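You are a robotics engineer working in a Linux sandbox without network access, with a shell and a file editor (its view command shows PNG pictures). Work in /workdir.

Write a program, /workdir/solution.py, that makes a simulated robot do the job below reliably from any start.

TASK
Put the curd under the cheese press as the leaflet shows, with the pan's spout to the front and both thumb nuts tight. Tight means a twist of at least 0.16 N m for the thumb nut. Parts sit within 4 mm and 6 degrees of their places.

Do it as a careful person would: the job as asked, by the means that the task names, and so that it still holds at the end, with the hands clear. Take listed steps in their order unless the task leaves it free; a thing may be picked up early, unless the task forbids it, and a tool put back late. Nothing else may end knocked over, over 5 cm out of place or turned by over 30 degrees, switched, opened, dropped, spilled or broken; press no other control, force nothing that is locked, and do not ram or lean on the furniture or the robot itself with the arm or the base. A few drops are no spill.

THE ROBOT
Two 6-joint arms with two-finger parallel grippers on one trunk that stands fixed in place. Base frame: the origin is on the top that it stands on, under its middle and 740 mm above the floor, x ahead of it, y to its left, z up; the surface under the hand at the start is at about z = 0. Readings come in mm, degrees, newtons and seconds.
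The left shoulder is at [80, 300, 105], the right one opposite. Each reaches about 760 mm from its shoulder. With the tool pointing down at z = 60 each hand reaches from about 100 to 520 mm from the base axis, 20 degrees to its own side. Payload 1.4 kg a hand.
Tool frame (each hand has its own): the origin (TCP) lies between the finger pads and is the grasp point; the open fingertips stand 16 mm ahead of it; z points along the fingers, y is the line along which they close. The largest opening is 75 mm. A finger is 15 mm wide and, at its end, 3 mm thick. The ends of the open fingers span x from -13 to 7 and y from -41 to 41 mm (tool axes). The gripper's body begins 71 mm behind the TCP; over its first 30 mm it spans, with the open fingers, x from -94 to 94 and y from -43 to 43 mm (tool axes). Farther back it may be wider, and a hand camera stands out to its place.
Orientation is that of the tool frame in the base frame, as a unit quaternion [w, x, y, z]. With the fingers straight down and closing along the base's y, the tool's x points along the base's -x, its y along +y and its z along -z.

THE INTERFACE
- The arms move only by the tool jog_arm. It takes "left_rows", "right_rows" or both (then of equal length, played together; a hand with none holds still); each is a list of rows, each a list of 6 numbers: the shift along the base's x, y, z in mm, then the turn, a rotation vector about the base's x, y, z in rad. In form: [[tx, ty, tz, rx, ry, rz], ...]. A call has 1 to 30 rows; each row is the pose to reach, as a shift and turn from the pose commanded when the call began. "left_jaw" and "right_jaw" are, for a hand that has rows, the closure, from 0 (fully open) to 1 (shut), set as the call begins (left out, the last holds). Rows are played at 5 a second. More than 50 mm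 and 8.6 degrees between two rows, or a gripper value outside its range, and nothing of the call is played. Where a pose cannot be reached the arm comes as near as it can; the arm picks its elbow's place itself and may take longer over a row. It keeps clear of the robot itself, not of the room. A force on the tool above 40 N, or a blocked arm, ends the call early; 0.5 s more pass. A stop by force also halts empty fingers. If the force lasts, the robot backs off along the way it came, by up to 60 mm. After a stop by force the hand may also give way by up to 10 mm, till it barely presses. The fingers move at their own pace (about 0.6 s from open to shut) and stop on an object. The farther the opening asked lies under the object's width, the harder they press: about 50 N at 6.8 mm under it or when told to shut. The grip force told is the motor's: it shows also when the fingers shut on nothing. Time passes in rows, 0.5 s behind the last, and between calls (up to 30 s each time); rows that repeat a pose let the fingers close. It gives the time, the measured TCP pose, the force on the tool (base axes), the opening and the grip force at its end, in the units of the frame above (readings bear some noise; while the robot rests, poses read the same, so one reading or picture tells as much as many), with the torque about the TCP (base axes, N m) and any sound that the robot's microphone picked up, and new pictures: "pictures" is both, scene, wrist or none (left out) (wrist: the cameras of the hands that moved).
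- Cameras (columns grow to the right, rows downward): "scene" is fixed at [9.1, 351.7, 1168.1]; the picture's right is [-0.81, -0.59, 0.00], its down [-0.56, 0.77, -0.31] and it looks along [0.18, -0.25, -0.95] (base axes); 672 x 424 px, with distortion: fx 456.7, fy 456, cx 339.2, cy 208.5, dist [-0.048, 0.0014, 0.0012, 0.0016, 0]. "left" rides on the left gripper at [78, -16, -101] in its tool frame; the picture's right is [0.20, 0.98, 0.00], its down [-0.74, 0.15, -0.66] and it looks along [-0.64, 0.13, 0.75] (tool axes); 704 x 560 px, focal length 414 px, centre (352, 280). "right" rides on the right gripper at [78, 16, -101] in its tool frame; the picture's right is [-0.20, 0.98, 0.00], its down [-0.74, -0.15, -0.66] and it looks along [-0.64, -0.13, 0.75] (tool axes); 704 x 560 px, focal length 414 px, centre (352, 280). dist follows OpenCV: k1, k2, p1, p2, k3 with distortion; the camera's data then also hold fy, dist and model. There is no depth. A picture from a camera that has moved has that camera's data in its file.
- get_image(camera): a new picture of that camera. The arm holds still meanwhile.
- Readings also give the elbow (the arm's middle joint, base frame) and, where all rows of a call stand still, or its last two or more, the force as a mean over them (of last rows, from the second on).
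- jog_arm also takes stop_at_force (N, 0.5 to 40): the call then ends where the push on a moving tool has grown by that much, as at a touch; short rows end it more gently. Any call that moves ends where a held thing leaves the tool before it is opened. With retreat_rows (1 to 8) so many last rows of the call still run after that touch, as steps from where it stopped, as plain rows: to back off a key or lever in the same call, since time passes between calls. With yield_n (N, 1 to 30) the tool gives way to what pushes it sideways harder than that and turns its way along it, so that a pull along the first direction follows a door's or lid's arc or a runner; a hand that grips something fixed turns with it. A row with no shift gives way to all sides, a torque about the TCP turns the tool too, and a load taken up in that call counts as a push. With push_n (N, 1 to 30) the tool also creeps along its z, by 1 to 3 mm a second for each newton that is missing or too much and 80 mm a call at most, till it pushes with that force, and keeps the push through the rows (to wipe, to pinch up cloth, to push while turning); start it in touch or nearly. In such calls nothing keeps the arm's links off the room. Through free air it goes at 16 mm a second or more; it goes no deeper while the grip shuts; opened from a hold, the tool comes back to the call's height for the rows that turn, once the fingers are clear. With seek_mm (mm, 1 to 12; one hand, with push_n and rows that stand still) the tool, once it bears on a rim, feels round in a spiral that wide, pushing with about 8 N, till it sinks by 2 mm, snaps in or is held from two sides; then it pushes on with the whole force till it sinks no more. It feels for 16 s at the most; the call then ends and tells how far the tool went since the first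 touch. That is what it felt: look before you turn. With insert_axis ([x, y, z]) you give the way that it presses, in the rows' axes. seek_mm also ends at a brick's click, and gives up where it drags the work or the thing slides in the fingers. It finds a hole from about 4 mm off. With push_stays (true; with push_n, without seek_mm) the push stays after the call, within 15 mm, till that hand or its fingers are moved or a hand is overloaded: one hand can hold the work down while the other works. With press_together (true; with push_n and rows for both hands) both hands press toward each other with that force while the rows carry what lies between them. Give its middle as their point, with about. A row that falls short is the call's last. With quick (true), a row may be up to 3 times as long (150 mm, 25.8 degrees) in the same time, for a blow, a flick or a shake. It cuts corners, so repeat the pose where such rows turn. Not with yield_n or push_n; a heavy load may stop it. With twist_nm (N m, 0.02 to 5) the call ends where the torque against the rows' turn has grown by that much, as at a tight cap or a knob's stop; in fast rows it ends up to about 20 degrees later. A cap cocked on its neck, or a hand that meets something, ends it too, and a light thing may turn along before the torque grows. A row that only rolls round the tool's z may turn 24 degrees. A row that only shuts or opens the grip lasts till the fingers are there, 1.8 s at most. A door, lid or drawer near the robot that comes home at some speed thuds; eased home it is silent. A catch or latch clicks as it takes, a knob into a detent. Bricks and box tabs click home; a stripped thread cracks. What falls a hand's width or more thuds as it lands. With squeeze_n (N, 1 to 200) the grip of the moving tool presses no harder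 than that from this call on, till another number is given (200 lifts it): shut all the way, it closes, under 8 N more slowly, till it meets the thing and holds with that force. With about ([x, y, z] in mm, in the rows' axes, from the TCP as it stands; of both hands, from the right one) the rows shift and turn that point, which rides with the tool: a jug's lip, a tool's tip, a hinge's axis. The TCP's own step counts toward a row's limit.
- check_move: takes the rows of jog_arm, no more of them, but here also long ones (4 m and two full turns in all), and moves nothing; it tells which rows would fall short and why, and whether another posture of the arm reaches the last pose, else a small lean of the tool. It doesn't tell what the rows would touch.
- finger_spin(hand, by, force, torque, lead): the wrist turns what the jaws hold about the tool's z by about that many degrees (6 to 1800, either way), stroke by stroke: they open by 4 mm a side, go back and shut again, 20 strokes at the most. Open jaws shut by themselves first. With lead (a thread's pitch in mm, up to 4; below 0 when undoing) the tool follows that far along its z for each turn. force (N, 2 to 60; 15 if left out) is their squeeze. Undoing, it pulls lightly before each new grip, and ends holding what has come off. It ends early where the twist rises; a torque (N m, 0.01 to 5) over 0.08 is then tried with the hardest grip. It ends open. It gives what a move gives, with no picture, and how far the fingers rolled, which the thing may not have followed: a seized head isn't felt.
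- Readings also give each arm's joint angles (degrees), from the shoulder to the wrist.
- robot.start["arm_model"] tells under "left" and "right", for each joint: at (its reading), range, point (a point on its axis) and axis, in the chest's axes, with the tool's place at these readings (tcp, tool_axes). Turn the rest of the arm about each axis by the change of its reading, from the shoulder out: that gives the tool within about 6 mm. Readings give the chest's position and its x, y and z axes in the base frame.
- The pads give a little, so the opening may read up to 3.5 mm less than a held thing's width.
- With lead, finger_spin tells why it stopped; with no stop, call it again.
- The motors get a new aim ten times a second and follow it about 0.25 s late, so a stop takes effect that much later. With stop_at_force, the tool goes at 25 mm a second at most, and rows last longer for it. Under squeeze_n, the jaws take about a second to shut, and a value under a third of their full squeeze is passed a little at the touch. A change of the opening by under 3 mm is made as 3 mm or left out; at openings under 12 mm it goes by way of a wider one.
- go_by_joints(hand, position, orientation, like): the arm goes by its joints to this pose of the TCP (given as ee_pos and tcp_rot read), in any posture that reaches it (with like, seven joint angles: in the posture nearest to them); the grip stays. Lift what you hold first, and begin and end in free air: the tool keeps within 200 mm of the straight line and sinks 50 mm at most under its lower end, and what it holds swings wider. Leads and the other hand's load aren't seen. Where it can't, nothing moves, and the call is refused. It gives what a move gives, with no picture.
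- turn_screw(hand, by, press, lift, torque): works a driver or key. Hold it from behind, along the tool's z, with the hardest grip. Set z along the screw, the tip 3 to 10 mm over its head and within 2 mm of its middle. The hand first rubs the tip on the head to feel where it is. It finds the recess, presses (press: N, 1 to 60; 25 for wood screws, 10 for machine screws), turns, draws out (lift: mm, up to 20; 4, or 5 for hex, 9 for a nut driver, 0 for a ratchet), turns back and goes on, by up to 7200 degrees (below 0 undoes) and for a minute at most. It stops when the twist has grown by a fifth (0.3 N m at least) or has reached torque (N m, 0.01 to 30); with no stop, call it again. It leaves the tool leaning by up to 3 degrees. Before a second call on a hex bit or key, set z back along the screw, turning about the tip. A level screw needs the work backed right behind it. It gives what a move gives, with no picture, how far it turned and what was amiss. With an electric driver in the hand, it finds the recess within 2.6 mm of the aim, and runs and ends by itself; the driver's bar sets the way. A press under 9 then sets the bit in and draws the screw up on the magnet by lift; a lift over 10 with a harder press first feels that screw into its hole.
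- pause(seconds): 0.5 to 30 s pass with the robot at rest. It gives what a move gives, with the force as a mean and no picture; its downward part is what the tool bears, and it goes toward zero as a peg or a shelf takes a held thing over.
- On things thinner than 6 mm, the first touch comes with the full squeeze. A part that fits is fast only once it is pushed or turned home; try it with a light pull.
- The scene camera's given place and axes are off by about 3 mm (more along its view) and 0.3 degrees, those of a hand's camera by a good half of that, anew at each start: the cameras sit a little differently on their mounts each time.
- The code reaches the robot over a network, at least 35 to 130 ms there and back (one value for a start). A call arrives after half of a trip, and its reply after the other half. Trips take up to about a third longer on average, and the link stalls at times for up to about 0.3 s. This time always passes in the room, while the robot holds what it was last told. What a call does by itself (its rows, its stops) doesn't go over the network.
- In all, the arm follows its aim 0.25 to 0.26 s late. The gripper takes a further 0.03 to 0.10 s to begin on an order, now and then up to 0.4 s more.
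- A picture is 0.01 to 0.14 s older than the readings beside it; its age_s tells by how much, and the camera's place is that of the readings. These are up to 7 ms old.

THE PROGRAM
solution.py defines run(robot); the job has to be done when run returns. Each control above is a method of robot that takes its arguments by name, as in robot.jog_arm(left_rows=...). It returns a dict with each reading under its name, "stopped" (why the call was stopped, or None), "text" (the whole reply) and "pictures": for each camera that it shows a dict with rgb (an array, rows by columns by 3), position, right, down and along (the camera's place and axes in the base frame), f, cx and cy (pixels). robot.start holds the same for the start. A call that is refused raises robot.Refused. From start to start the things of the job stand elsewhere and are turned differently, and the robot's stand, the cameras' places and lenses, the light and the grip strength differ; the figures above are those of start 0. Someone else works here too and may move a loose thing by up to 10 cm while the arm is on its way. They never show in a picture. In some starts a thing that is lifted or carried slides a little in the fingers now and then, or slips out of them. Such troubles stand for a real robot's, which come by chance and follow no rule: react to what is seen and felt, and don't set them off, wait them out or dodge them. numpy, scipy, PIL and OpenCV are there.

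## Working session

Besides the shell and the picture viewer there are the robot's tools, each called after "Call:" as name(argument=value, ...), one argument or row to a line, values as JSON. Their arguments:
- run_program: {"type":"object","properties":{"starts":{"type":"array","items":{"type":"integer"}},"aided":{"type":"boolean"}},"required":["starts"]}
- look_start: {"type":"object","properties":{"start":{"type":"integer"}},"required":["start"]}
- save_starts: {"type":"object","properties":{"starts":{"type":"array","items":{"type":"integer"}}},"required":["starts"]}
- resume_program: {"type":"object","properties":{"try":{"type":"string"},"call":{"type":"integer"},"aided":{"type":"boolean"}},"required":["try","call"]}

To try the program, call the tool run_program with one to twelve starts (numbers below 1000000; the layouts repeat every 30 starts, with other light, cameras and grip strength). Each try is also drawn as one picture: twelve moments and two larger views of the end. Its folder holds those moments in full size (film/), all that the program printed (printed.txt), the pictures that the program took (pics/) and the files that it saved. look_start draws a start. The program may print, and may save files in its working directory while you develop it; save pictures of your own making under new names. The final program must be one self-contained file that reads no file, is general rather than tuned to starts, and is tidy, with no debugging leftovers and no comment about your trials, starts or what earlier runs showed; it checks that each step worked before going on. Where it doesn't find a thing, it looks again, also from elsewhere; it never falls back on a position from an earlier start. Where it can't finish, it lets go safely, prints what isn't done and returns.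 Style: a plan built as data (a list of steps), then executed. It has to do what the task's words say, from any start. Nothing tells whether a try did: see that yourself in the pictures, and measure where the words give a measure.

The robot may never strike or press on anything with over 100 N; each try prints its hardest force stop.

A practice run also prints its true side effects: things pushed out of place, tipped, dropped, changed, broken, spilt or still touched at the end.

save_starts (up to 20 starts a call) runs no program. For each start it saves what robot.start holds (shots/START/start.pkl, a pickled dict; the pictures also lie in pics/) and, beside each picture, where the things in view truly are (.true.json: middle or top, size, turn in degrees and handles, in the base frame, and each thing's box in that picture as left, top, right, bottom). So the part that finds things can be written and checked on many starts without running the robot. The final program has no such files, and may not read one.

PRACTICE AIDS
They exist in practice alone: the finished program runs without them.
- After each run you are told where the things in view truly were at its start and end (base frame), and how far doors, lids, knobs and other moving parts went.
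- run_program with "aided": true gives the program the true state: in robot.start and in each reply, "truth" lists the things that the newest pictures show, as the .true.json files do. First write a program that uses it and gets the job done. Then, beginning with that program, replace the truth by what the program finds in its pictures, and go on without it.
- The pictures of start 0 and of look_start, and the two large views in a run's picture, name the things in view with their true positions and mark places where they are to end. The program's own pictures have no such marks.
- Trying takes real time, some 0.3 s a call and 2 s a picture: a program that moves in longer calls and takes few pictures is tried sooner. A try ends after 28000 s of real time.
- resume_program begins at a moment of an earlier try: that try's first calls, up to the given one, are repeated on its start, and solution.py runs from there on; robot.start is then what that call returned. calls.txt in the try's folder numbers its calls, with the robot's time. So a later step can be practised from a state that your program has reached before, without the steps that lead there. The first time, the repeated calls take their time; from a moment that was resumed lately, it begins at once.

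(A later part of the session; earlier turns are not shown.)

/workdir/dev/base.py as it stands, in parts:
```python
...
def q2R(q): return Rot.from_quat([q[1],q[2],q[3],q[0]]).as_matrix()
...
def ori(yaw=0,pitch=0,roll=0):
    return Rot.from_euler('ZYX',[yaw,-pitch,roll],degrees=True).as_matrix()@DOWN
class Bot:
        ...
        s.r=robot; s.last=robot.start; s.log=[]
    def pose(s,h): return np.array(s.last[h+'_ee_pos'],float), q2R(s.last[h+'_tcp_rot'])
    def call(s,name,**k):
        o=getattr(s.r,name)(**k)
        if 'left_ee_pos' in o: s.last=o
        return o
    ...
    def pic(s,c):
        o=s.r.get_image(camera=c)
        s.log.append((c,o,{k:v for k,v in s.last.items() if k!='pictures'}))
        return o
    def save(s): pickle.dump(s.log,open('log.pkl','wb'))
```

Call:
run_program(
  starts=[0],
  aided=true,
)

```text
start 0: the program ran to its end; ended at 14 s after 26 calls; force stops 0; side effects: none; picture: runs/004_start0/film.png
truly, at the start (base frame, mm): whey pan middle [357.0, 241.0, 10.0], turned -58.0 degrees; curd mould middle [451.0, -131.0, 41.0], turned -114.0 degrees; wooden follower middle [467.0, -289.0, 32.0], turned 40.0 degrees; cross bar middle [406.0, 459.0, 10.0], turned 156.0 degrees; coil spring middle [155.0, -105.0, 15.0], turned -171.0 degrees; coil spring middle [262.0, -212.0, 15.0], turned -6.0 degrees; thumb nut middle [213.0, 364.0, 7.0], turned 73.0 degrees; thumb nut middle [338.0, 365.0, 7.0], turned 90.0 degrees; leaflet middle [642.0, 8.0, 133.0], turned -87.0 degrees
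truly, at the end (base frame, mm): whey pan middle [357.0, 241.0, 10.0], turned -58.0 degrees; curd mould middle [451.0, -131.0, 41.0], turned -114.0 degrees; wooden follower middle [467.0, -289.0, 32.0], turned 40.0 degrees; cross bar middle [406.0, 459.0, 10.0], turned 156.0 degrees; coil spring middle [155.0, -105.0, 15.0], turned -171.0 degrees; coil spring middle [262.0, -212.0, 15.0], turned -6.0 degrees; thumb nut middle [213.0, 364.0, 7.0], turned 73.0 degrees; thumb nut middle [338.0, 365.0, 7.0], turned 90.0 degrees; leaflet middle [642.0, 8.0, 133.0], turned -87.0 degrees
 14.9] None
left to [300, 0, 250] at [434.7 187.6 188.9] rot err [ 11.8  30.6 -37.7] F [2.5, -0.9, 2.1] J [16.3, 29.9, 0.0, 50.8, 87.5, 93.0, 14.8] None
left to [380, 250, 200] at [434.1 188.  188.5] rot err [ 0.6 32.1  1.2] F [0.1, -0.3, 0.6] J [16.2, 29.9, 0.0, 50.7, 87.7, 92.9, 14.8] None
left to [406, 459, 200] at [430.9 198.  187. ] rot err [ 0.5 31.1  1. ] F [-2.8, 1.5, -1.9] J [14.9, 28.9, 0.0, 52.6, 87.6, 92.4, 13.6] None
right to [300, -212, 60] at [ 300.8 -213.    60.9] rot err [-0.2 -0.3 -0.1] F [1.5, 0.3, -0.6] J [16.8, 7.8, 0.0, 111.1, 61.5, 89.7, 16.8] None
right to [300, -212, 200] at [ 298.4 -211.7  179.1] rot err [-0.2  0.3  0.1] F [-1.4, 0.1, -0.2] J [17.3, 5.9, 0.0, 86.0, 87.7, 89.9, 17.4] None
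right to [451, -131, 170] at [ 317.2 -201.4  176.9] rot err [-0.1  0.5  0. ] F [-0.7, -0.1, -1.6] J [18.2, 10.5, 0.0, 81.2, 87.9, 90.1, 18.2] None
{'stopped': None, 'text': 'left hand would fall short: row 1 (row 1: joint 4 at its end (1 is at the shoulder); short by 499.0 mm and 0.0 degrees; no clear posture reaches the last pose from here)', 'left hand would fall short': 'row 1 (row 1: joint 4 at its end (1 is at the shoulder); short by 499.0 mm and 0.0 degrees; no clear posture reaches the last pose from here)', 'truth': [{'name': 'whey pan', 'centre': [357.0, 241.0, 10.0], 'size': [128.0, 142.0, 20.0], 'yaw': -58.0, 'tilt': 0, 'foot_top_z': [0.0, 20.0]}, {'name': 'curd mould', 'centre': [451.0, -131.0, 41.0], 'size': [90.0, 90.0, 82.0], 'yaw': -114.0, 'tilt': 0, 'foot_top_z': [0.0, 82.0]}, {'name': 'wooden follower', 'centre': [467.0, -289.0, 32.0], 'size': [82.0, 82.0, 63.0], 'yaw': 40.0, 'tilt': 0, 'foot_top_z': [0.0, 63.0]}, {'name': 'cross bar', 'centre': [406.0, 459.0, 10.0], 'size': [230.0, 30.0, 20.0], 'yaw': 156.0, 'tilt': 0, 'foot_top_z': [0.0, 20.0]}, {'name': 'coil spring', 'centre': [155.0, -105.0, 15.0], 'size': [18.0, 18.0, 30.0], 'yaw': -171.0, 'tilt': 0, 'foot_top_z': [0.0, 30.0]}, {'name': 'coil spring', 'centre': [262.0, -212.0, 15.0], 'size': [18.0, 18.0, 30.0], 'yaw': -6.0, 'tilt': 0, 'foot_top_z': [0.0, 30.0]}, {'name': 'thumb nut', 'centre': [213.0, 364.0, 7.0], 'size': [30.0, 30.0, 14.0], 'yaw': 73.0, 'tilt': 0, 'foot_top_z': [0.0, 14.0]}, {'name': 'thumb nut', 'centre': [338.0, 365.0, 7.0], 'size': [30.0, 30.0, 14.0], 'yaw': 90.0, 'tilt': 0, 'foot_top_z': [0.0, 14.0]}, {'name': 'leaflet', 'centre': [642.0, 8.0, 133.0], 'size': [420.0, 193.0, 265.0], 'yaw': -87.0, 'tilt': 0, 'foot_top_z': [0.0, 265.0]}], 'pictures': {}}
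```

```bash
cd /workdir; ls -R runs/004_start0 | head -60; cut -c1-260 runs/004_start0/printed.txt | head -70; cat runs/004_start0/calls.txt | cut -c1-200 | head
```

```text
runs/004_start0:
calls.txt
film
film.png
log.pkl
pics
printed.txt
solution.py

runs/004_start0/film:
00_0s.png
01_0s.png
02_6s.png
03_6s.png
04_6s.png
05_11s.png
06_11s.png
07_13s.png
08_13s.png
09_13s.png
10_14s.png
11_14s.png

runs/004_start0/pics:
000_left.json
000_left.png
000_right.json
000_right.png
000_scene.json
000_scene.png
003_left.json
003_left.png
005_left.json
005_left.png
007_left.json
007_left.png
009_left.json
009_left.png
012_left.json
012_left.png
014_left.json
014_left.png
016_left.json
016_left.png
018_left.json
018_left.png
020_left.json
020_left.png
023_right.json
023_right.png
026_right.json
026_right.png
027_scene.json
027_scene.png
left to [397, 300, 300] at [396.9 297.1 147.2] rot err [ 0.2 -1.1 -0.1] F [-2.7, -0.3, -1.3] J [0.3, 26.3, 0.0, 67.1, 87.6, 89.8, 0.4] None
time: 1.0
left_ee_pos: [396.9, 297.1, 147.2]
left_tcp_rot: [-0.01, -0.001, 1.0, -0.002]
left_ft_force: [-2.7, -0.3, -1.3]
left_wrist_torque: [-0.01, -0.07, 0.02]
left_opening: 75.0
left_grip_force: 0.0
left_joint angles: [0.3, 26.3, 0.0, 67.1, 87.6, 89.8, 0.4]
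left_elbow: [197.2, 298.9, 342.0]
left hand out of reach, approached as far as the arm can: row 2 (row 2: joint 4 at its end (1 is at the shoulder); short by 38.0 mm and 0.0 degrees)
right_ee_pos: [396.6, -296.1, 118.9]
right_tcp_rot: [-0.019, -0.002, 1.0, 0.003]
right_ft_force: [0.3, 0.2, -0.5]
right_wrist_torque: [0.04, 0.0, 0.0]
right_opening: 75.0
right_grip_force: 0.0
right_joint angles: [0.4, 26.5, 0.0, 73.6, 82.1, 89.6, 0.2]
right_elbow: [197.8, -298.9, 340.8]
left joints allow a turn about the tool's z of: [120.0, -120.0]
chest position: [-0.0, -0.2, 105.2]
chest axes: [[1.0, 0.0, 0.0], [0.0, 1.0, 0.0], [0.0, 0.0, 1.0]]
right to [397, -300, 300] at [ 395.  -296.2  145. ] rot err [-0.3 -1.7 -0.2] F [-2.0, -0.5, -2.2] J [0.4, 26.5, 0.0, 67.6, 87.7, 89.6, 0.3] None
taken dict_keys(['stopped', 'text', 'taken', 'truth', 'pictures'])
left to [450, 100, 300] at [402.1 279.7 157.7] rot err [  0.2 -23.6   0.2] F [-0.8, 1.5, -1.0] J [3.0, 25.8, 0.0, 65.1, 87.7, 89.8, 2.8] None
left to [480, 0, 280] at [413.1 235.5 177.8] rot err [  0.5 -23.3   0.5] F [-0.7, 0.5, -0.6] J [9.5, 25.8, 0.0, 59.8, 87.8, 90.5, 9.0] None
left to [540, 100, 250] at [430.8 216.7 187.9] rot err [  0.6 -19.4   0.1] F [-0.2, -0.1, -0.5] J [12.0, 28.2, 0.0, 53.6, 87.7, 91.6, 11.9] None
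left to [540, -50, 250] at [438.8 193.1 189.7] rot err [  0.5 -17.6   0.3] F [-0.4, 0.7, 0.3] J [15.2, 30.3, 0.0, 49.8, 87.7, 92.6, 14.8] None
left to [300, 0, 300] at [436.6 189.3 188.7] rot err [  4.9  11.7 -39.2] F [2.7, -0.9, 1.6] J [15.9, 29.9, 0.0, 50.6, 87.3, 92.8, 14.9] None
left to [300, 0, 250] at [434.7 187.6 188.9] rot err [ 11.8  30.6 -37.7] F [2.5, -0.9, 2.1] J [16.3, 29.9, 0.0, 50.8, 87.5, 93.0, 14.8] None
left to [380, 250, 200] at [434.1 188.  188.5] rot err [ 0.6 32.1  1.2] F [0.1, -0.3, 0.6] J [16.2, 29.9, 0.0, 50.7, 87.7, 92.9, 14.8] None
left to [406, 459, 200] at [430.9 198.  187. ] rot err [ 0.5 31.1  1. ] F [-2.8, 1.5, -1.9] J [14.9, 28.9, 0.0, 52.6, 87.6, 92.4, 13.6] None
right to [300, -212, 60] at [ 300.8 -213.    60.9] rot err [-0.2 -0.3 -0.1] F [1.5, 0.3, -0.6] J [16.8, 7.8, 0.0, 111.1, 61.5, 89.7, 16.8] None
right to [300, -212, 200] at [ 298.4 -211.7  179.1] rot err [-0.2  0.3  0.1] F [-1.4, 0.1, -0.2] J [17.3, 5.9, 0.0, 86.0, 87.7, 89.9, 17.4] None
right to [451, -131, 170] at [ 317.2 -201.4  176.9] rot err [-0.1  0.5  0. ] F [-0.7, -0.1, -1.6] J [18.2, 10.5, 0.0, 81.2, 87.9, 90.1, 18.2] None
{'stopped': None, 'text': 'left hand would fall short: row 1 (row 1: joint 4 at its end (1 is at the shoulder); short by 499.0 mm and 0.0 degrees; no clear posture reaches the last pose from here)', 'left hand would fall short': 'row 1 (row 1: joint 4 at its e
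1 1.0 s jog_arm
2 1.8 s jog_arm
3 1.9 s get_image
4 2.7 s jog_arm
5 2.8 s get_image
6 3.8 s jog_arm
7 3.9 s get_image
8 4.8 s jog_arm
9 4.8 s get_image
10 5.7 s jog_arm
```

```bash
cd /workdir; cat > dev/mont.py <<'E'
import sys, cv2, numpy as np
def mont(files,out,cols=2,scale=1.0):
    ims=[]
    for f in files:
        im=cv2.imread(f)
        if im is None: continue
        if 'left' in f or 'right' in f:
            im=im[::-1,::-1].copy() if '--flip' in sys.argv else im
        im=cv2.resize(im,None,fx=scale,fy=scale,interpolation=cv2.INTER_AREA if scale<1 else cv2.INTER_CUBIC)
        cv2.putText(im,f.split('/')[-1][:-4],(5,18),0,0.55,(0,0,255),2)
        ims.append(im)
    H=max(i.shape[0] for i in ims); W=max(i.shape[1] for i in ims)
    rows=(len(ims)+cols-1)//cols
    M=np.zeros((rows*H,cols*W,3),np.uint8)
    for k,i in enumerate(ims): M[k//cols*H:k//cols*H+i.shape[0],k%cols*W:k%cols*W+i.shape[1]]=i
    cv2.imwrite(out,M)
if __name__=='__main__':
    a=[x for x in sys.argv[1:] if not x.startswith('--')]
    mont(a[3:],a[0],int(a[1]),float(a[2]))
E
cd runs/004_start0/pics; python3 /workdir/dev/mont.py /workdir/dev/v.png 2 1 012_left.png 023_right.png 026_right.png 003_left.png --flip
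```

```text
(no output)
```

View /workdir/dev/v.png

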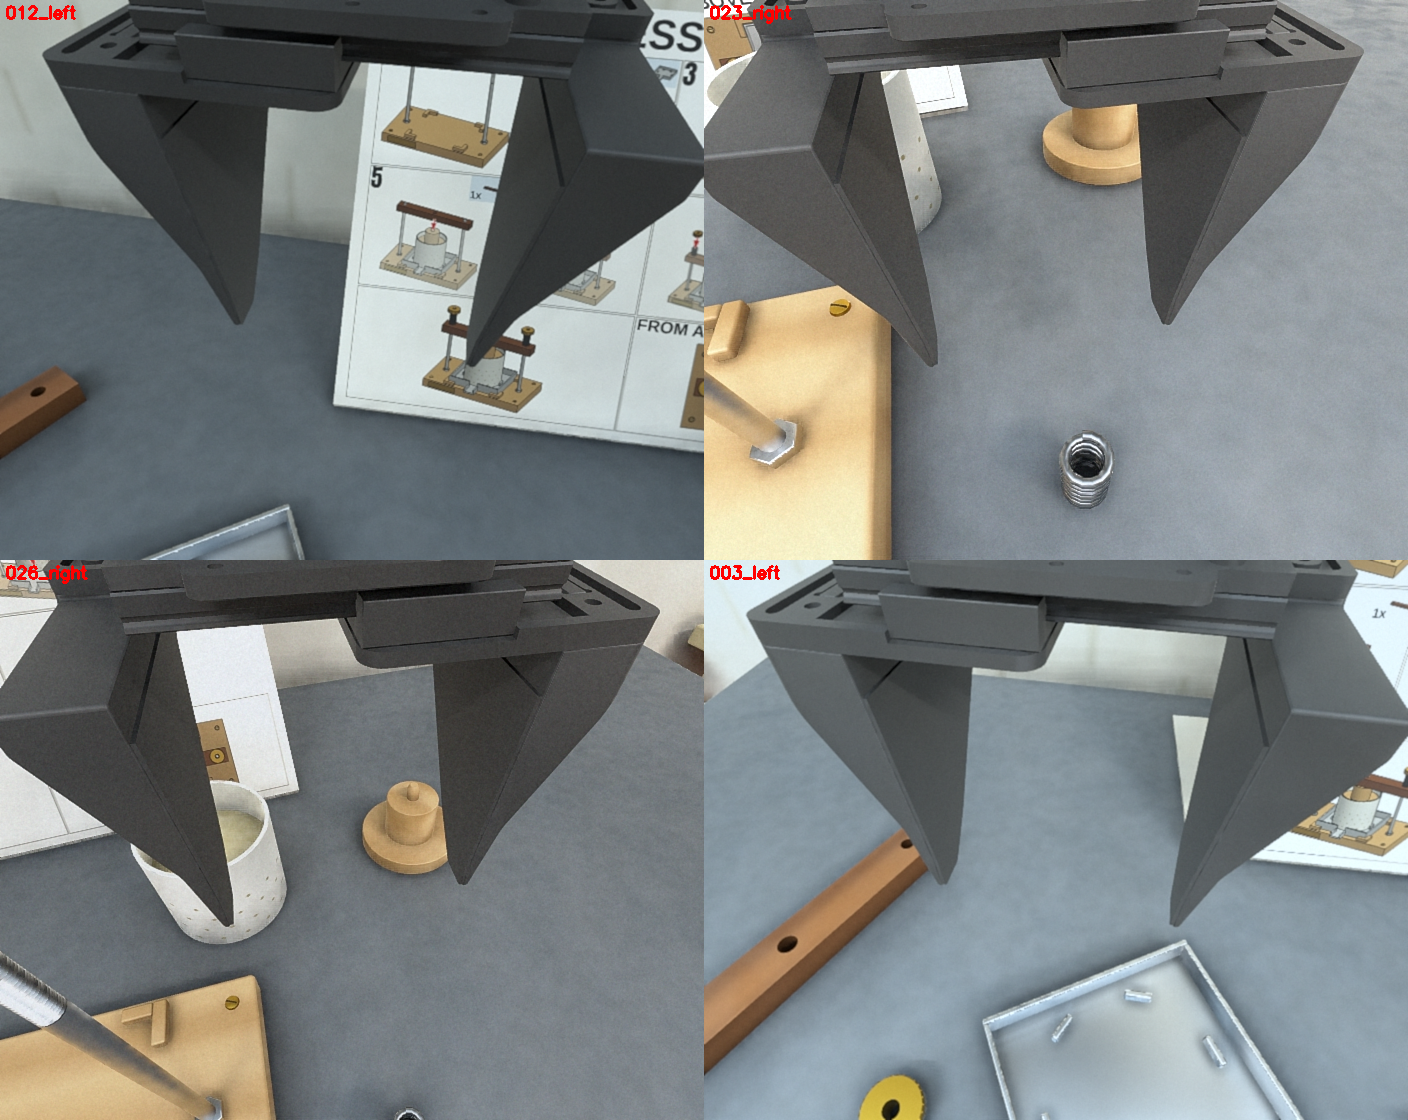

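```bash
cd /workdir; cat > dev/kin.py <<'E'
import numpy as np
from scipy.spatial.transform import Rotation as Rot
LIM=np.array([[-148,173],[-88,118],[2,175],[-88,88],[2,178],[-118,118]],float)
SIDE={'left':1,'right':-1}
L1,L2,BEND,L3=264.0,252.2,np.radians(13.77),74.0
TOOL=np.array([44.0,0,166.3])
def rz(a): c,s=np.cos(a),np.sin(a); return np.array([[c,-s,0],[s,c,0],[0,0,1]])
def ry(a): c,s=np.cos(a),np.sin(a); return np.array([[c,0,s],[0,1,0],[-s,0,c]])
def rx(a): c,s=np.cos(a),np.sin(a); return np.array([[1,0,0],[0,c,-s],[0,s,c]])
def fk(h,q,full=False):
    s=SIDE[h]; q=np.radians(q)
    A=rz(-s*q[0]); sh=np.array([60,300.*s,105])+A@[20,0,0]
    el=sh+A@ry(q[1])@[0,0,L1]
    w4=el+A@ry(q[1]+q[2]-BEND)@[0,0,L2]
    B=A@ry(q[1]+q[2]+q[3]); w=w4+B@[0,0,L3]
    R=B@rx(-s*(q[4]-np.pi/2))@rz(-s*q[5])
    p=w+R@TOOL
    return (p,R,sh,el,w4,w) if full else (p,R)
def ik(h,p,R):
    s=SIDE[h]
    w=np.asarray(p,float)-R@TOOL-[60,300.*s,105]
    a=np.arctan2(w[1],w[0]); M=rz(-a)@R
    pit=np.arctan2(M[0,2],M[2,2])%(2*np.pi); b=np.arcsin(np.clip(-M[1,2],-1,1)); c=np.arctan2(M[1,0],M[1,1])
    r=np.hypot(w[0],w[1])-20-L3*np.sin(pit); z=w[2]-L3*np.cos(pit)
    k=(r*r+z*z-L1*L1-L2*L2)/(2*L1*L2)
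    if abs(k)>1: return None
    e=np.arccos(k); q2=np.arctan2(r,z)-np.arctan2(L2*np.sin(e),L1+L2*np.cos(e)); q3=e+BEND
    return np.degrees([-s*a,q2,q3,pit-q2-q3,np.pi/2-s*b,-s*c])
def margin(q):
    return -99 if q is None else min((q-LIM[:,0]).min(),(LIM[:,1]-q).min())
E
cat > dev/t1.py <<'E'
import pickle,sys; sys.path.insert(0,'dev')
from kin import *; from base import *
for c,o,l in pickle.load(open('runs/004_start0/log.pkl','rb')):
    for h in ('left','right'):
        q=np.delete(l[h+'_joint angles'],2); p,R=fk(h,q)
        R0=q2R(l[h+'_tcp_rot'])
        print(h,q,p-l[h+'_ee_pos'],np.degrees(Rot.from_matrix(R@R0.T).as_rotvec()),ik(h,l[h+'_ee_pos'],R0)-q)
E
python3 dev/t1.py
```

```text
left [ 0.3 26.3 67.  87.5 89.8  0.4] [-0.1  0.2  0.1] [ 0. -0. -0.] [ 0.  0.  0. -0. -0.  0.]
right [ 0.4 26.5 67.6 87.7 89.6  0.3] [-0.1 -0.1 -0.2] [ 0.   0.1 -0.1] [ 0.  -0.   0.  -0.   0.  -0.1]
left [ 3.  25.8 65.1 87.7 89.8  2.8] [-0.  -0.4 -0.1] [-0.  -0.  -0.1] [-0.   0.  -0.1  0.1  0.   0. ]
right [ 0.4 26.5 67.6 87.6 89.6  0.2] [ 0.1 -0.1 -0.2] [ 0. -0. -0.] [ 0.   0.  -0.   0.1  0.   0. ]
left [ 9.5 25.8 59.8 87.8 90.5  9. ] [ 0.1 -0.1 -0.2] [ 0.   0.1 -0.1] [-0.  -0.1  0.1 -0.   0.   0.1]
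right [ 0.4 26.5 67.6 87.6 89.6  0.2] [-0.  -0.  -0.2] [ 0. -0. -0.] [ 0.   0.  -0.1  0.1  0.  -0. ]
left [12.  28.2 53.6 87.7 91.6 11.9] [ 0.1 -0.1 -0.2] [-0. -0.  0.] [ 0.   0.1 -0.1  0.1  0.  -0. ]
right [ 0.3 26.5 67.6 87.6 89.6  0.2] [-0.  -0.2 -0.3] [ 0. -0. -0.] [ 0.1  0.  -0.1  0.1  0.   0. ]
left [15.2 30.3 49.8 87.7 92.6 14.8] [-0.1  0.2  0.3] [-0.1 -0.1 -0. ] [ 0.   0.1 -0.1  0.1  0.1  0.1]
right [ 0.4 26.5 67.6 87.6 89.6  0.2] [-0.   0.2 -0.3] [ 0.  -0.   0.1] [-0.   0.  -0.1  0.1  0.   0.1]
left [15.9 29.9 50.6 87.3 92.8 14.9] [0.1 0.1 0.6] [ 0.  -0.1 -0. ] [-0.   0.   0.1 -0.  -0.   0. ]
right [ 0.4 26.5 67.6 87.6 89.6  0.2] [-0.  -0.  -0.3] [ 0.  -0.   0.1] [ 0.   0.  -0.1  0.1  0.   0.1]
left [16.3 29.9 50.8 87.5 93.  14.8] [ 0.1  0.2 -0.5] [0.1 0.  0.1] [ 0.   0.  -0.2  0.1 -0.1 -0.1]
right [ 0.4 26.5 67.6 87.6 89.6  0.2] [-0.  -0.  -0.3] [ 0.  -0.   0.1] [ 0.   0.  -0.1  0.1  0.   0.1]
left [16.2 29.9 50.7 87.7 92.9 14.8] [0.2 0.3 0.3] [-0.   0.   0.2] [ 0.1 -0.1  0.2 -0.1 -0.  -0.1]
right [ 0.4 26.5 67.6 87.6 89.6  0.2] [-0.  -0.  -0.3] [ 0. -0. -0.] [ 0.   0.  -0.1  0.1  0.  -0. ]
left [14.9 28.9 52.6 87.6 92.4 13.6] [-0.2 -0.1  0.4] [-0. -0. -0.] [-0.  0.  0. -0.  0.  0.]
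right [ 0.4 26.5 67.6 87.6 89.6  0.2] [-0.  -0.2 -0.3] [ 0. -0. -0.] [ 0.1  0.  -0.1  0.1  0.   0. ]
left [15.  28.9 52.6 87.6 92.4 13.7] [-0.3 -0.5  0.2] [ 0.1 -0.   0.1] [-0.1  0.   0.  -0.  -0.1 -0.2]
right [ 16.8   7.8 111.1  61.5  89.7  16.8] [-0.1 -0.1 -0.1] [-0.1  0.1 -0.1] [ 0.  -0.1  0.1 -0.1 -0.  -0.1]
left [14.9 28.9 52.6 87.6 92.4 13.6] [-0.1  0.2  0.1] [-0.   0.1 -0. ] [ 0.  -0.1  0.1 -0.1  0.1  0.1]
right [18.2 10.5 81.2 87.9 90.1 18.2] [-0.5 -0.  -0.2] [-0.1  0.  -0. ] [-0.1  0.1 -0.1 -0.  -0.1 -0.1]
left [14.9 28.9 52.6 87.6 92.4 13.6] [-0.1  0.2  0.1] [-0.   0.1 -0. ] [ 0.  -0.1  0.1 -0.1  0.1  0.1]
right [18.2 10.5 81.2 87.9 90.1 18.2] [-0.5 -0.  -0.2] [-0.1  0.  -0. ] [-0.1  0.1 -0.1 -0.  -0.1 -0.1]
```

```bash
cd /workdir; cat >> dev/base.py <<'E'
CAMP={'left':np.array([78,-16,-101.]),'right':np.array([78,16,-101.])}
def radial(h,p): return np.degrees(np.arctan2(p[1]-300*SIDE[h],p[0]-60))
def goq(s,h,q,jaw=None,hold=2,**k):
    q0=np.delete(s.last[h+'_joint angles'],2); q=np.array(q,float)
    p0,R0=s.pose(h)
    for n in range(1,200):
        P=[fk(h,q0+(q-q0)*i/n) for i in range(n+1)]
        if all(np.linalg.norm(a[0]-b[0])<40 and Rot.from_matrix(a[1]@b[1].T).magnitude()<np.radians(8) for a,b in zip(P,P[1:])): break
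    P=P[1:]+[P[-1]]*hold
    while P:
        p0,R0=s.pose(h)
        rows=[list(np.r_[p-p0,Rot.from_matrix(R@R0.T).as_rotvec()]) for p,R in P[:30]]; P=P[30:]
        if jaw is not None: k[h+'_jaw']=jaw
        o=s.call('jog_arm',**{h+'_rows':rows},**k)
    p1,R1=s.pose(h); p,R=fk(h,q)
    print(h,'goq',p,'err',p-p1,np.degrees(Rot.from_matrix(R@R1.T).as_rotvec()),'F',o[h+'_ft_force'],o['stopped'])
    return o
def gop(s,h,p,R,**k):
    q=ik(h,p,R)
    if margin(q)<0: print('UNREACH',h,p,q); return None
    return goq(s,h,q,**k)
Bot.goq=goq; Bot.gop=gop
def aim(h,tgt,dist,yaw,pitch,roll=0,off=22):
    R=ori(yaw,pitch,roll); d=R@np.array([-np.sin(np.radians(off)),0.13*SIDE[h],np.cos(np.radians(off))]); d/=np.linalg.norm(d)
    return np.array(tgt)-d*dist-R@CAMP[h],R
E
cat > dev/t2.py <<'E'
exec(open('dev/kin.py').read()); exec(open('dev/base.py').read())
for h,t,d,y,p in [('left',(630,130,150),260,-20,45),('left',(630,8,150),400,-30,35),('left',(630,8,150),260,-30,45),('right',(630,-110,150),260,20,45),('right',(630,-110,80),260,20,35),
   ('left',(280,0,20),400,-55,15),('left',(280,0,20),400,-55,5),('left',(280,0,120),300,-55,35),('left',(357,241,10),300,-10,0),('left',(406,459,10),320,25,0),('left',(280,0,120),300,-55,60)]:
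    P,R=aim(h,t,d,y,p,off=15); print(h,t,P,ik(h,P,R))
E
python3 dev/t2.py
```

```text
left (630, 130, 150) [533.1 146.6 262.7] [17.5 26.6 48.  60.4 88.3 -1.7]
left (630, 8, 150) [454.6  68.2 367. ] None
left (630, 8, 150) [537.5  41.2 262.7] None
right (630, -110, 150) [ 533.1 -126.6  262.7] [20.2 28.9 44.5 61.6 90.1  0.1]
right (630, -110, 80) [ 552.9 -119.4  207.7] None
left (280, 0, 20) [195.3  58.9 286.1] [ 60.7  10.   53.  102.1  91.5   5.5]
left (280, 0, 20) [222.7  19.9 298.9] None
left (280, 0, 120) [200.6  73.9 273.2] [ 59.  -15.   86.3  73.7  92.3   3.3]
left (357, 241, 10) [354.  218.5 196.4] [14.8 20.2 64.2 95.7 90.   4.8]
left (406, 459, 10) [412.9 434.4 215.5] None
left (280, 0, 120) [169.1 118.8 214. ] [ 64.3 -55.3 131.3  44.3  98.    4.7]
```

```bash
cd /workdir; cat dev/kin.py dev/base.py > solution.py; cat >> solution.py <<'E'
def run(robot):
    b=Bot(robot)
    def look(h,t,d,y,p,off=15):
        P,R=aim(h,t,d,y,p,off=off)
        if b.gop(h,P,R): b.pic(h)
    b.goq('right',[0,0,70,70,90,0])
    look('left',(630,130,150),280,-20,45)
    look('left',(630,40,150),330,-30,50)
    look('left',(630,100,60),260,-20,40)
    b.goq('left',[0,0,70,70,90,0])
    look('right',(630,-110,150),280,20,45)
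    look('right',(630,-110,60),260,20,40)
    look('right',(630,-10,170),300,30,52)
    b.goq('right',[0,0,70,70,90,0])
    look('left',(280,0,20),400,-55,30)
    look('left',(280,0,120),300,-55,35)
    look('left',(280,0,120),300,-55,60)
    look('left',(357,241,10),300,-10,10)
    look('left',(406,459,10),300,25,15)
    b.goq('left',[0,0,70,70,90,0])
    b.pic('scene')
    b.save()
E
```

```text
(no output)
```

Call:
run_program(
  starts=[0],
  aided=true,
)

```text
start 0: the program ran to its end; ended at 33 s after 27 calls; force stops 0; side effects: none; picture: runs/005_start0/film.png
truly, at the start (base frame, mm): whey pan middle [357.0, 241.0, 10.0], turned -58.0 degrees; curd mould middle [451.0, -131.0, 41.0], turned -114.0 degrees; wooden follower middle [467.0, -289.0, 32.0], turned 40.0 degrees; cross bar middle [406.0, 459.0, 10.0], turned 156.0 degrees; coil spring middle [155.0, -105.0, 15.0], turned -171.0 degrees; coil spring middle [262.0, -212.0, 15.0], turned -6.0 degrees; thumb nut middle [213.0, 364.0, 7.0], turned 73.0 degrees; thumb nut middle [338.0, 365.0, 7.0], turned 90.0 degrees; leaflet middle [642.0, 8.0, 133.0], turned -87.0 degrees
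truly, at the end (base frame, mm): whey pan middle [357.0, 241.0, 10.0], turned -58.0 degrees; curd mould middle [451.0, -131.0, 41.0], turned -114.0 degrees; wooden follower middle [467.0, -289.0, 32.0], turned 40.0 degrees; cross bar middle [406.0, 459.0, 10.0], turned 156.0 degrees; coil spring middle [155.0, -105.0, 15.0], turned -171.0 degrees; coil spring middle [262.0, -212.0, 15.0], turned -6.0 degrees; thumb nut middle [213.0, 364.0, 7.0], turned 73.0 degrees; thumb nut middle [338.0, 365.0, 7.0], turned 90.0 degrees; leaflet middle [642.0, 8.0, 133.0], turned -87.0 degrees
right goq [ 410.4 -300.   296.8] err [ 1.8 -1.6  2.6] [-0.1 -0.4 -0. ] F [-0.2, 0.4, -1.6] None
left goq [516.1 150.1 272.6] err [0.4 0.9 3.1] [ 0.1 -0.6 -0.3] F [-0.4, -0.2, 0.0] None
left goq [470.3 101.6 283.1] err [-1.  -0.9 -1.6] [ 0.2  0.4 -0.2] F [0.2, 0.6, 0.2] None
left goq [542.7 113.1 180.7] err [ 2.8  1.5 -1.2] [-0.1 -0.3  0.8] F [-1.6, 1.1, -0.3] None
left goq [410.4 300.  296.8] err [-4.8  0.3 -0.9] [-0.2  0.9 -0.2] F [0.6, 0.4, 0.7] None
right goq [ 516.1 -130.1  272.6] err [ 0.6  1.1 -2.2] [-0.  -0.1 -0.3] F [-1.6, -0.4, -0.3] None
right goq [ 542.7 -123.1  180.7] err [-0.7  0.4 -3.2] [-0.1  0.7  0.1] F [0.4, -0.4, 0.1] None
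right goq [492.  -63.5 285.5] err [-4.2 -0.9  6.7] [ 0.2 -0.7  0.6] F [1.3, 0.8, 0.6] None
right goq [ 410.4 -300.   296.8] err [ 0.4  0.1 -1.1] [ 0.1  0.5 -0.6] F [-0.1, 1.0, 0.0] None
left goq [157.7 112.7 252. ] err [ 2.2 -0.4  0.8] [-0.1 -0.2 -0.1] F [0.5, 0.9, 0.3] None
left goq [200.6  73.9 273.2] err [ 2.3 -3.3  0. ] [-0.6 -0.2 -0.5] F [0.4, -0.1, -0.1] None
left goq [169.1 118.8 214. ] err [-0.6  0.8 -2.2] [0.4 0.2 0.5] F [-0.4, 0.1, -0.1] None
left goq [322.2 224.1 193.7] err [-0.6 -1.4  2.2] [-0.3  0.4 -0. ] F [-0.5, 0.7, -1.3] None
left goq [372.7 418.5 190.3] err [ 3.   2.8 -1.2] [ 0.2 -0.2 -0.1] F [-1.9, -0.1, -0.7] None
left goq [410.4 300.  296.8] err [-3.1 -0.5  3.2] [ 0.  -0.6  0. ] F [-1.2, 0.5, -0.9] None
```

```bash
cd /workdir/runs/005_start0/pics; ls; python3 /workdir/dev/mont.py /workdir/dev/v.png 2 1 003_left.png 010_right.png 007_left.png 012_right.png --flip; python3 /workdir/dev/mont.py /workdir/dev/v2.png 2 1 017_left.png 019_left.png 021_left.png 023_left.png --flip
```

```text
000_left.json
000_left.png
000_right.json
000_right.png
000_scene.json
000_scene.png
003_left.json
003_left.png
006_left.json
006_left.png
008_left.json
008_left.png
012_right.json
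012_right.png
014_right.json
014_right.png
016_right.json
016_right.png
020_left.json
020_left.png
022_left.json
022_left.png
025_left.json
025_left.png
027_left.json
027_left.png
030_left.json
030_left.png
032_scene.json
032_scene.png[ WARN:0@0.024] global loadsave.cpp:275 findDecoder imread_('010_right.png'): can't open/read file: check file path/integrity
[ WARN:0@0.024] global loadsave.cpp:275 findDecoder imread_('007_left.png'): can't open/read file: check file path/integrity
[ WARN:0@0.007] global loadsave.cpp:275 findDecoder imread_('017_left.png'): can't open/read file: check file path/integrity
[ WARN:0@0.007] global loadsave.cpp:275 findDecoder imread_('019_left.png'): can't open/read file: check file path/integrity
[ WARN:0@0.007] global loadsave.cpp:275 findDecoder imread_('021_left.png'): can't open/read file: check file path/integrity
[ WARN:0@0.007] global loadsave.cpp:275 findDecoder imread_('023_left.png'): can't open/read file: check file path/integrity
Traceback (most recent call last):
  File "/workdir/dev/mont.py", line 19, in <module>
    mont(a[3:],a[0],int(a[1]),float(a[2]))
    ~~~~^^^^^^^^^^^^^^^^^^^^^^^^^^^^^^^^^^
  File "/workdir/dev/mont.py", line 12, in mont
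    H=max(i.shape[0] for i in ims); W=max(i.shape[1] for i in ims)
ValueError: max() iterable argument is empty
```

View /workdir/dev/v.png

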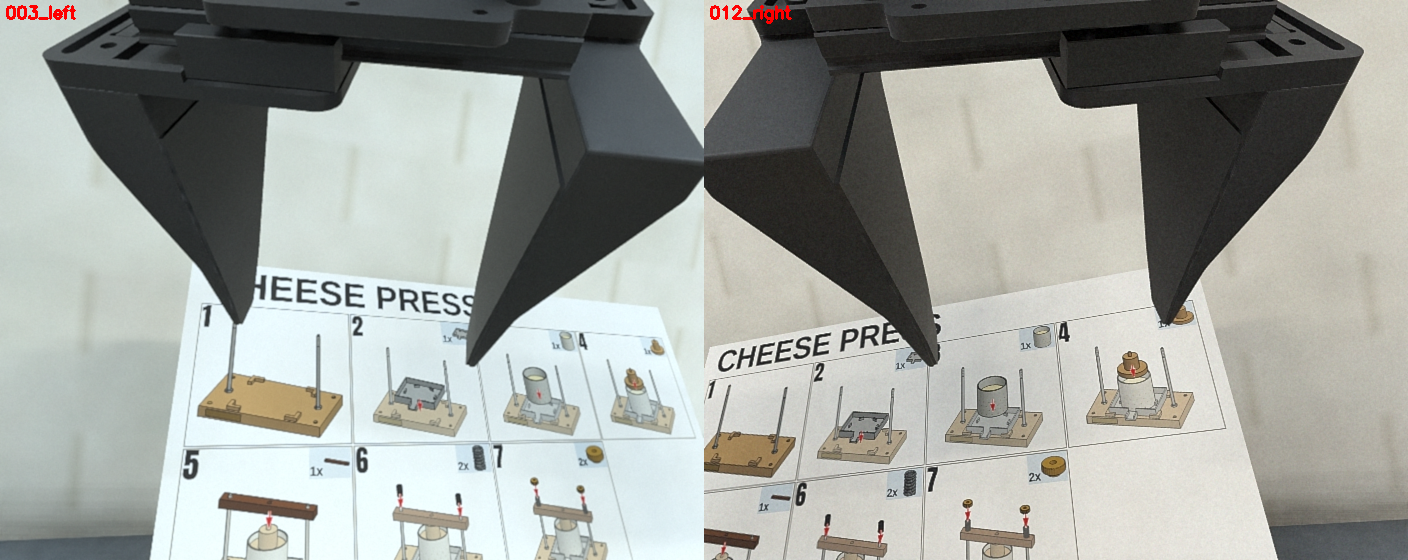

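View /workdir/dev/v2.png

```text
The path /workdir/dev/v2.png does not exist. Please provide a valid path.
```

```bash
cd /workdir/runs/005_start0/pics; python3 - <<'E'
import cv2, numpy as np
a=cv2.imread('008_left.png')[::-1,::-1][280:560,130:704]; b=cv2.imread('014_right.png')[::-1,::-1][280:560,0:574]
cv2.imwrite('/workdir/dev/v.png',cv2.resize(np.vstack([a,b]),None,fx=2,fy=2,interpolation=cv2.INTER_CUBIC))
E
python3 /workdir/dev/mont.py /workdir/dev/v2.png 2 1 020_left.png 022_left.png 025_left.png 027_left.png --flip
```

```text
(no output)
```

View /workdir/dev/v.png

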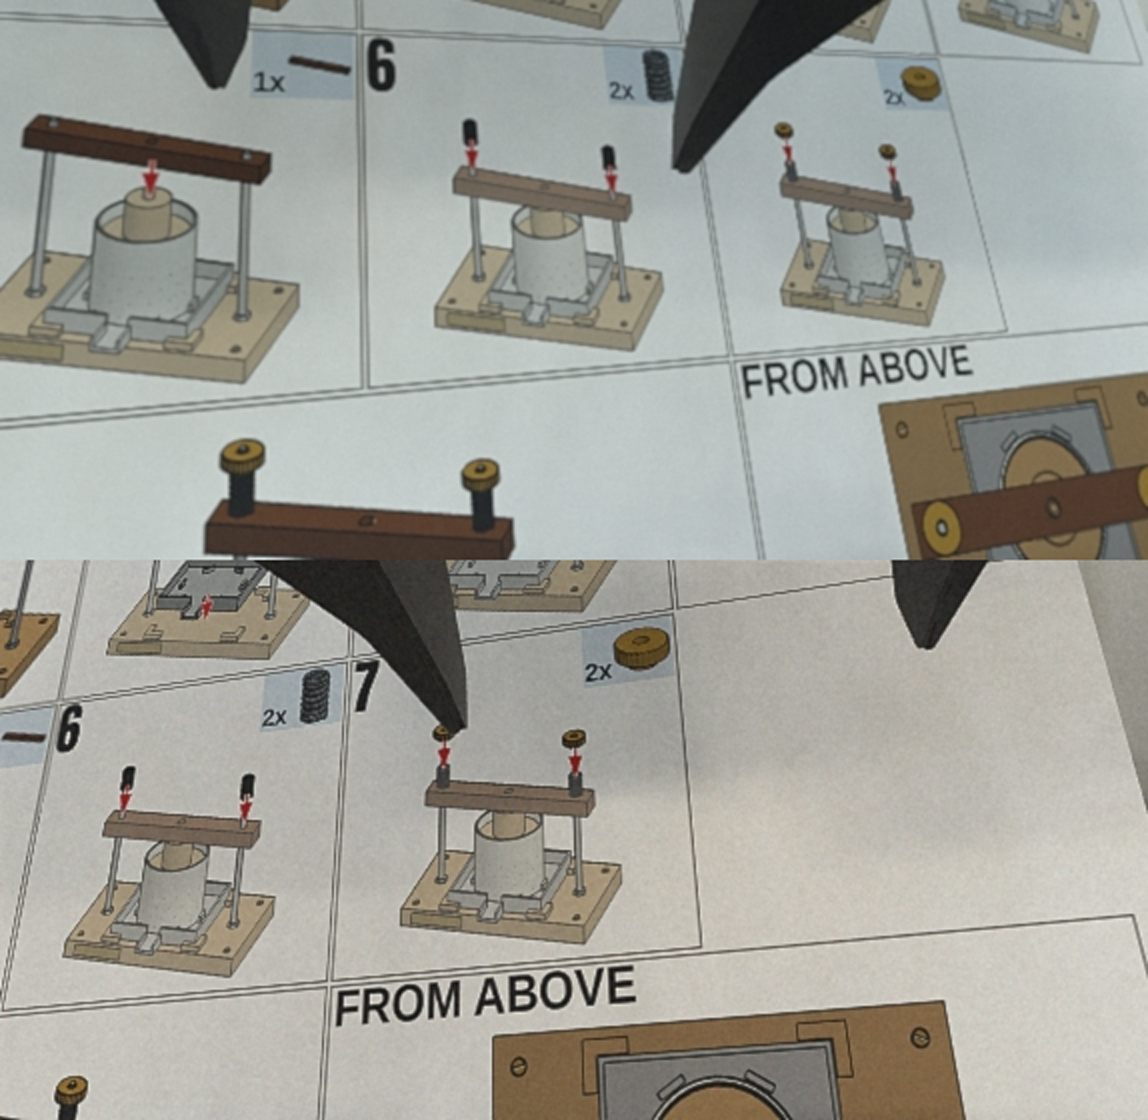

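View /workdir/dev/v2.png

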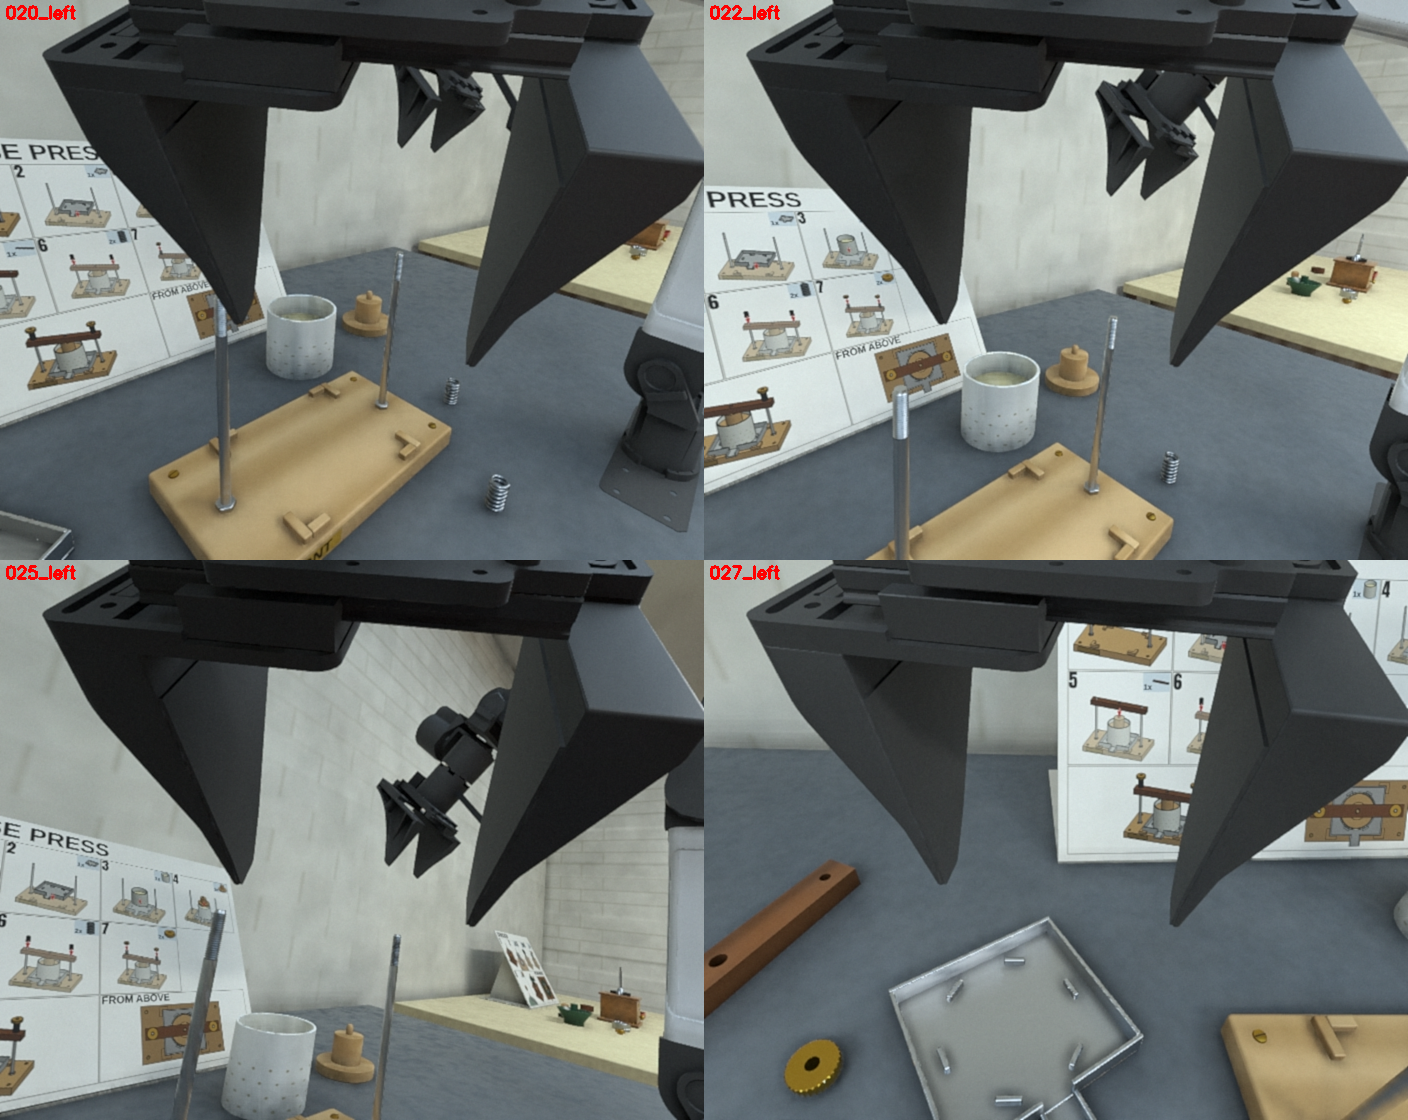

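```bash
cd /workdir; python3 - <<'E'
import re
s=open('dev/base.py').read()
s=s.replace("""    def pose(s,h): return""","""    def cmdq(s,h):
        if not hasattr(s,'cq'): s.cq={k:np.array([0,26,75,79,90,0.]) for k in SIDE}; s.cq={k:np.delete(s.last[k+'_joint angles'],2) for k in SIDE}
        return s.cq[h]
    def pose(s,h): return""")
s=s.replace("""    q0=np.delete(s.last[h+'_joint angles'],2); q=np.array(q,float)
    p0,R0=s.pose(h)
""","""    q0=s.cmdq(h); q=np.array(q,float)
    p0,R0=fk(h,q0)
""")
s=s.replace("""        p0,R0=s.pose(h)
        rows=[list(np.r_[p-p0,Rot.from_matrix(R@R0.T).as_rotvec()]) for p,R in P[:30]]; P=P[30:]""","""        rows=[list(np.r_[p-p0,Rot.from_matrix(R@R0.T).as_rotvec()]) for p,R in P[:30]]; p0,R0=P[:30][-1]; P=P[30:]""")
s=s.replace("""    p1,R1=s.pose(h); p,R=fk(h,q)
    print(h,'goq',p,'err',p-p1,np.degrees(Rot.from_matrix(R@R1.T).as_rotvec()),""","""    p1,R1=s.pose(h); p,R=fk(h,q); s.cq[h]=q
    print(h,'goq',p,'err',p-p1,'dir',np.sign(q-q0),'qerr',np.round(q-ik(h,p1,R1),2).tolist(),""")
s=s.replace("s.log.append((c,o,{k:v for k,v in s.last.items() if k!='pictures'}))","s.log.append((c,o,{k:v for k,v in s.last.items() if k!='pictures'},dict(getattr(s,'cq',{}))))")
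open('dev/base.py','w').write(s)
E
cat dev/kin.py dev/base.py > solution.py; cat >> solution.py <<'E'
def run(robot):
    b=Bot(robot); rng=np.random.default_rng(1)
    b.goq('right',[0,0,70,70,90,0]); b.goq('left',[0,0,70,70,90,0])
    b.goq('right',[-70,0,70,70,90,0]); b.goq('left',[-70,0,70,70,90,0])
    b.pic('scene')
    for h in ('left','right'):
        s=SIDE[h]; n=0
        b.goq(h,[0,0,70,70,90,0])
        while n<22:
            q=rng.uniform([10,-40,30,20,50,-100],[85,40,130,85,130,100])
            p,R,sh,el,w4,w=fk(h,q,True); c=p+R@CAMP[h]
            if p[2]<235 or c[2]<240 or p[0]>480 or min(p[0],c[0])<150 or s*p[1]<-120: continue
            d=R.T@(np.array([280,0,40])-c); d/=np.linalg.norm(d)
            a=np.degrees(np.arctan2(-d[0],d[2]))
            if not(12<a<32) or abs(d[1]-0.1*s)>0.2: continue
            path=[fk(h,b.cmdq(h)+(q-b.cmdq(h))*t) for t in np.linspace(0,1,12)]
            if min(min(x[0][2],(x[0]+x[1]@CAMP[h])[2]) for x in path)<230: continue
            b.goq(h,q,jaw=[0,0,0.6,1][n%4]); b.pic(h); n+=1
        b.goq(h,[0,0,70,70,90,0],jaw=0)
    b.save()
E
```

```text
(no output)
```

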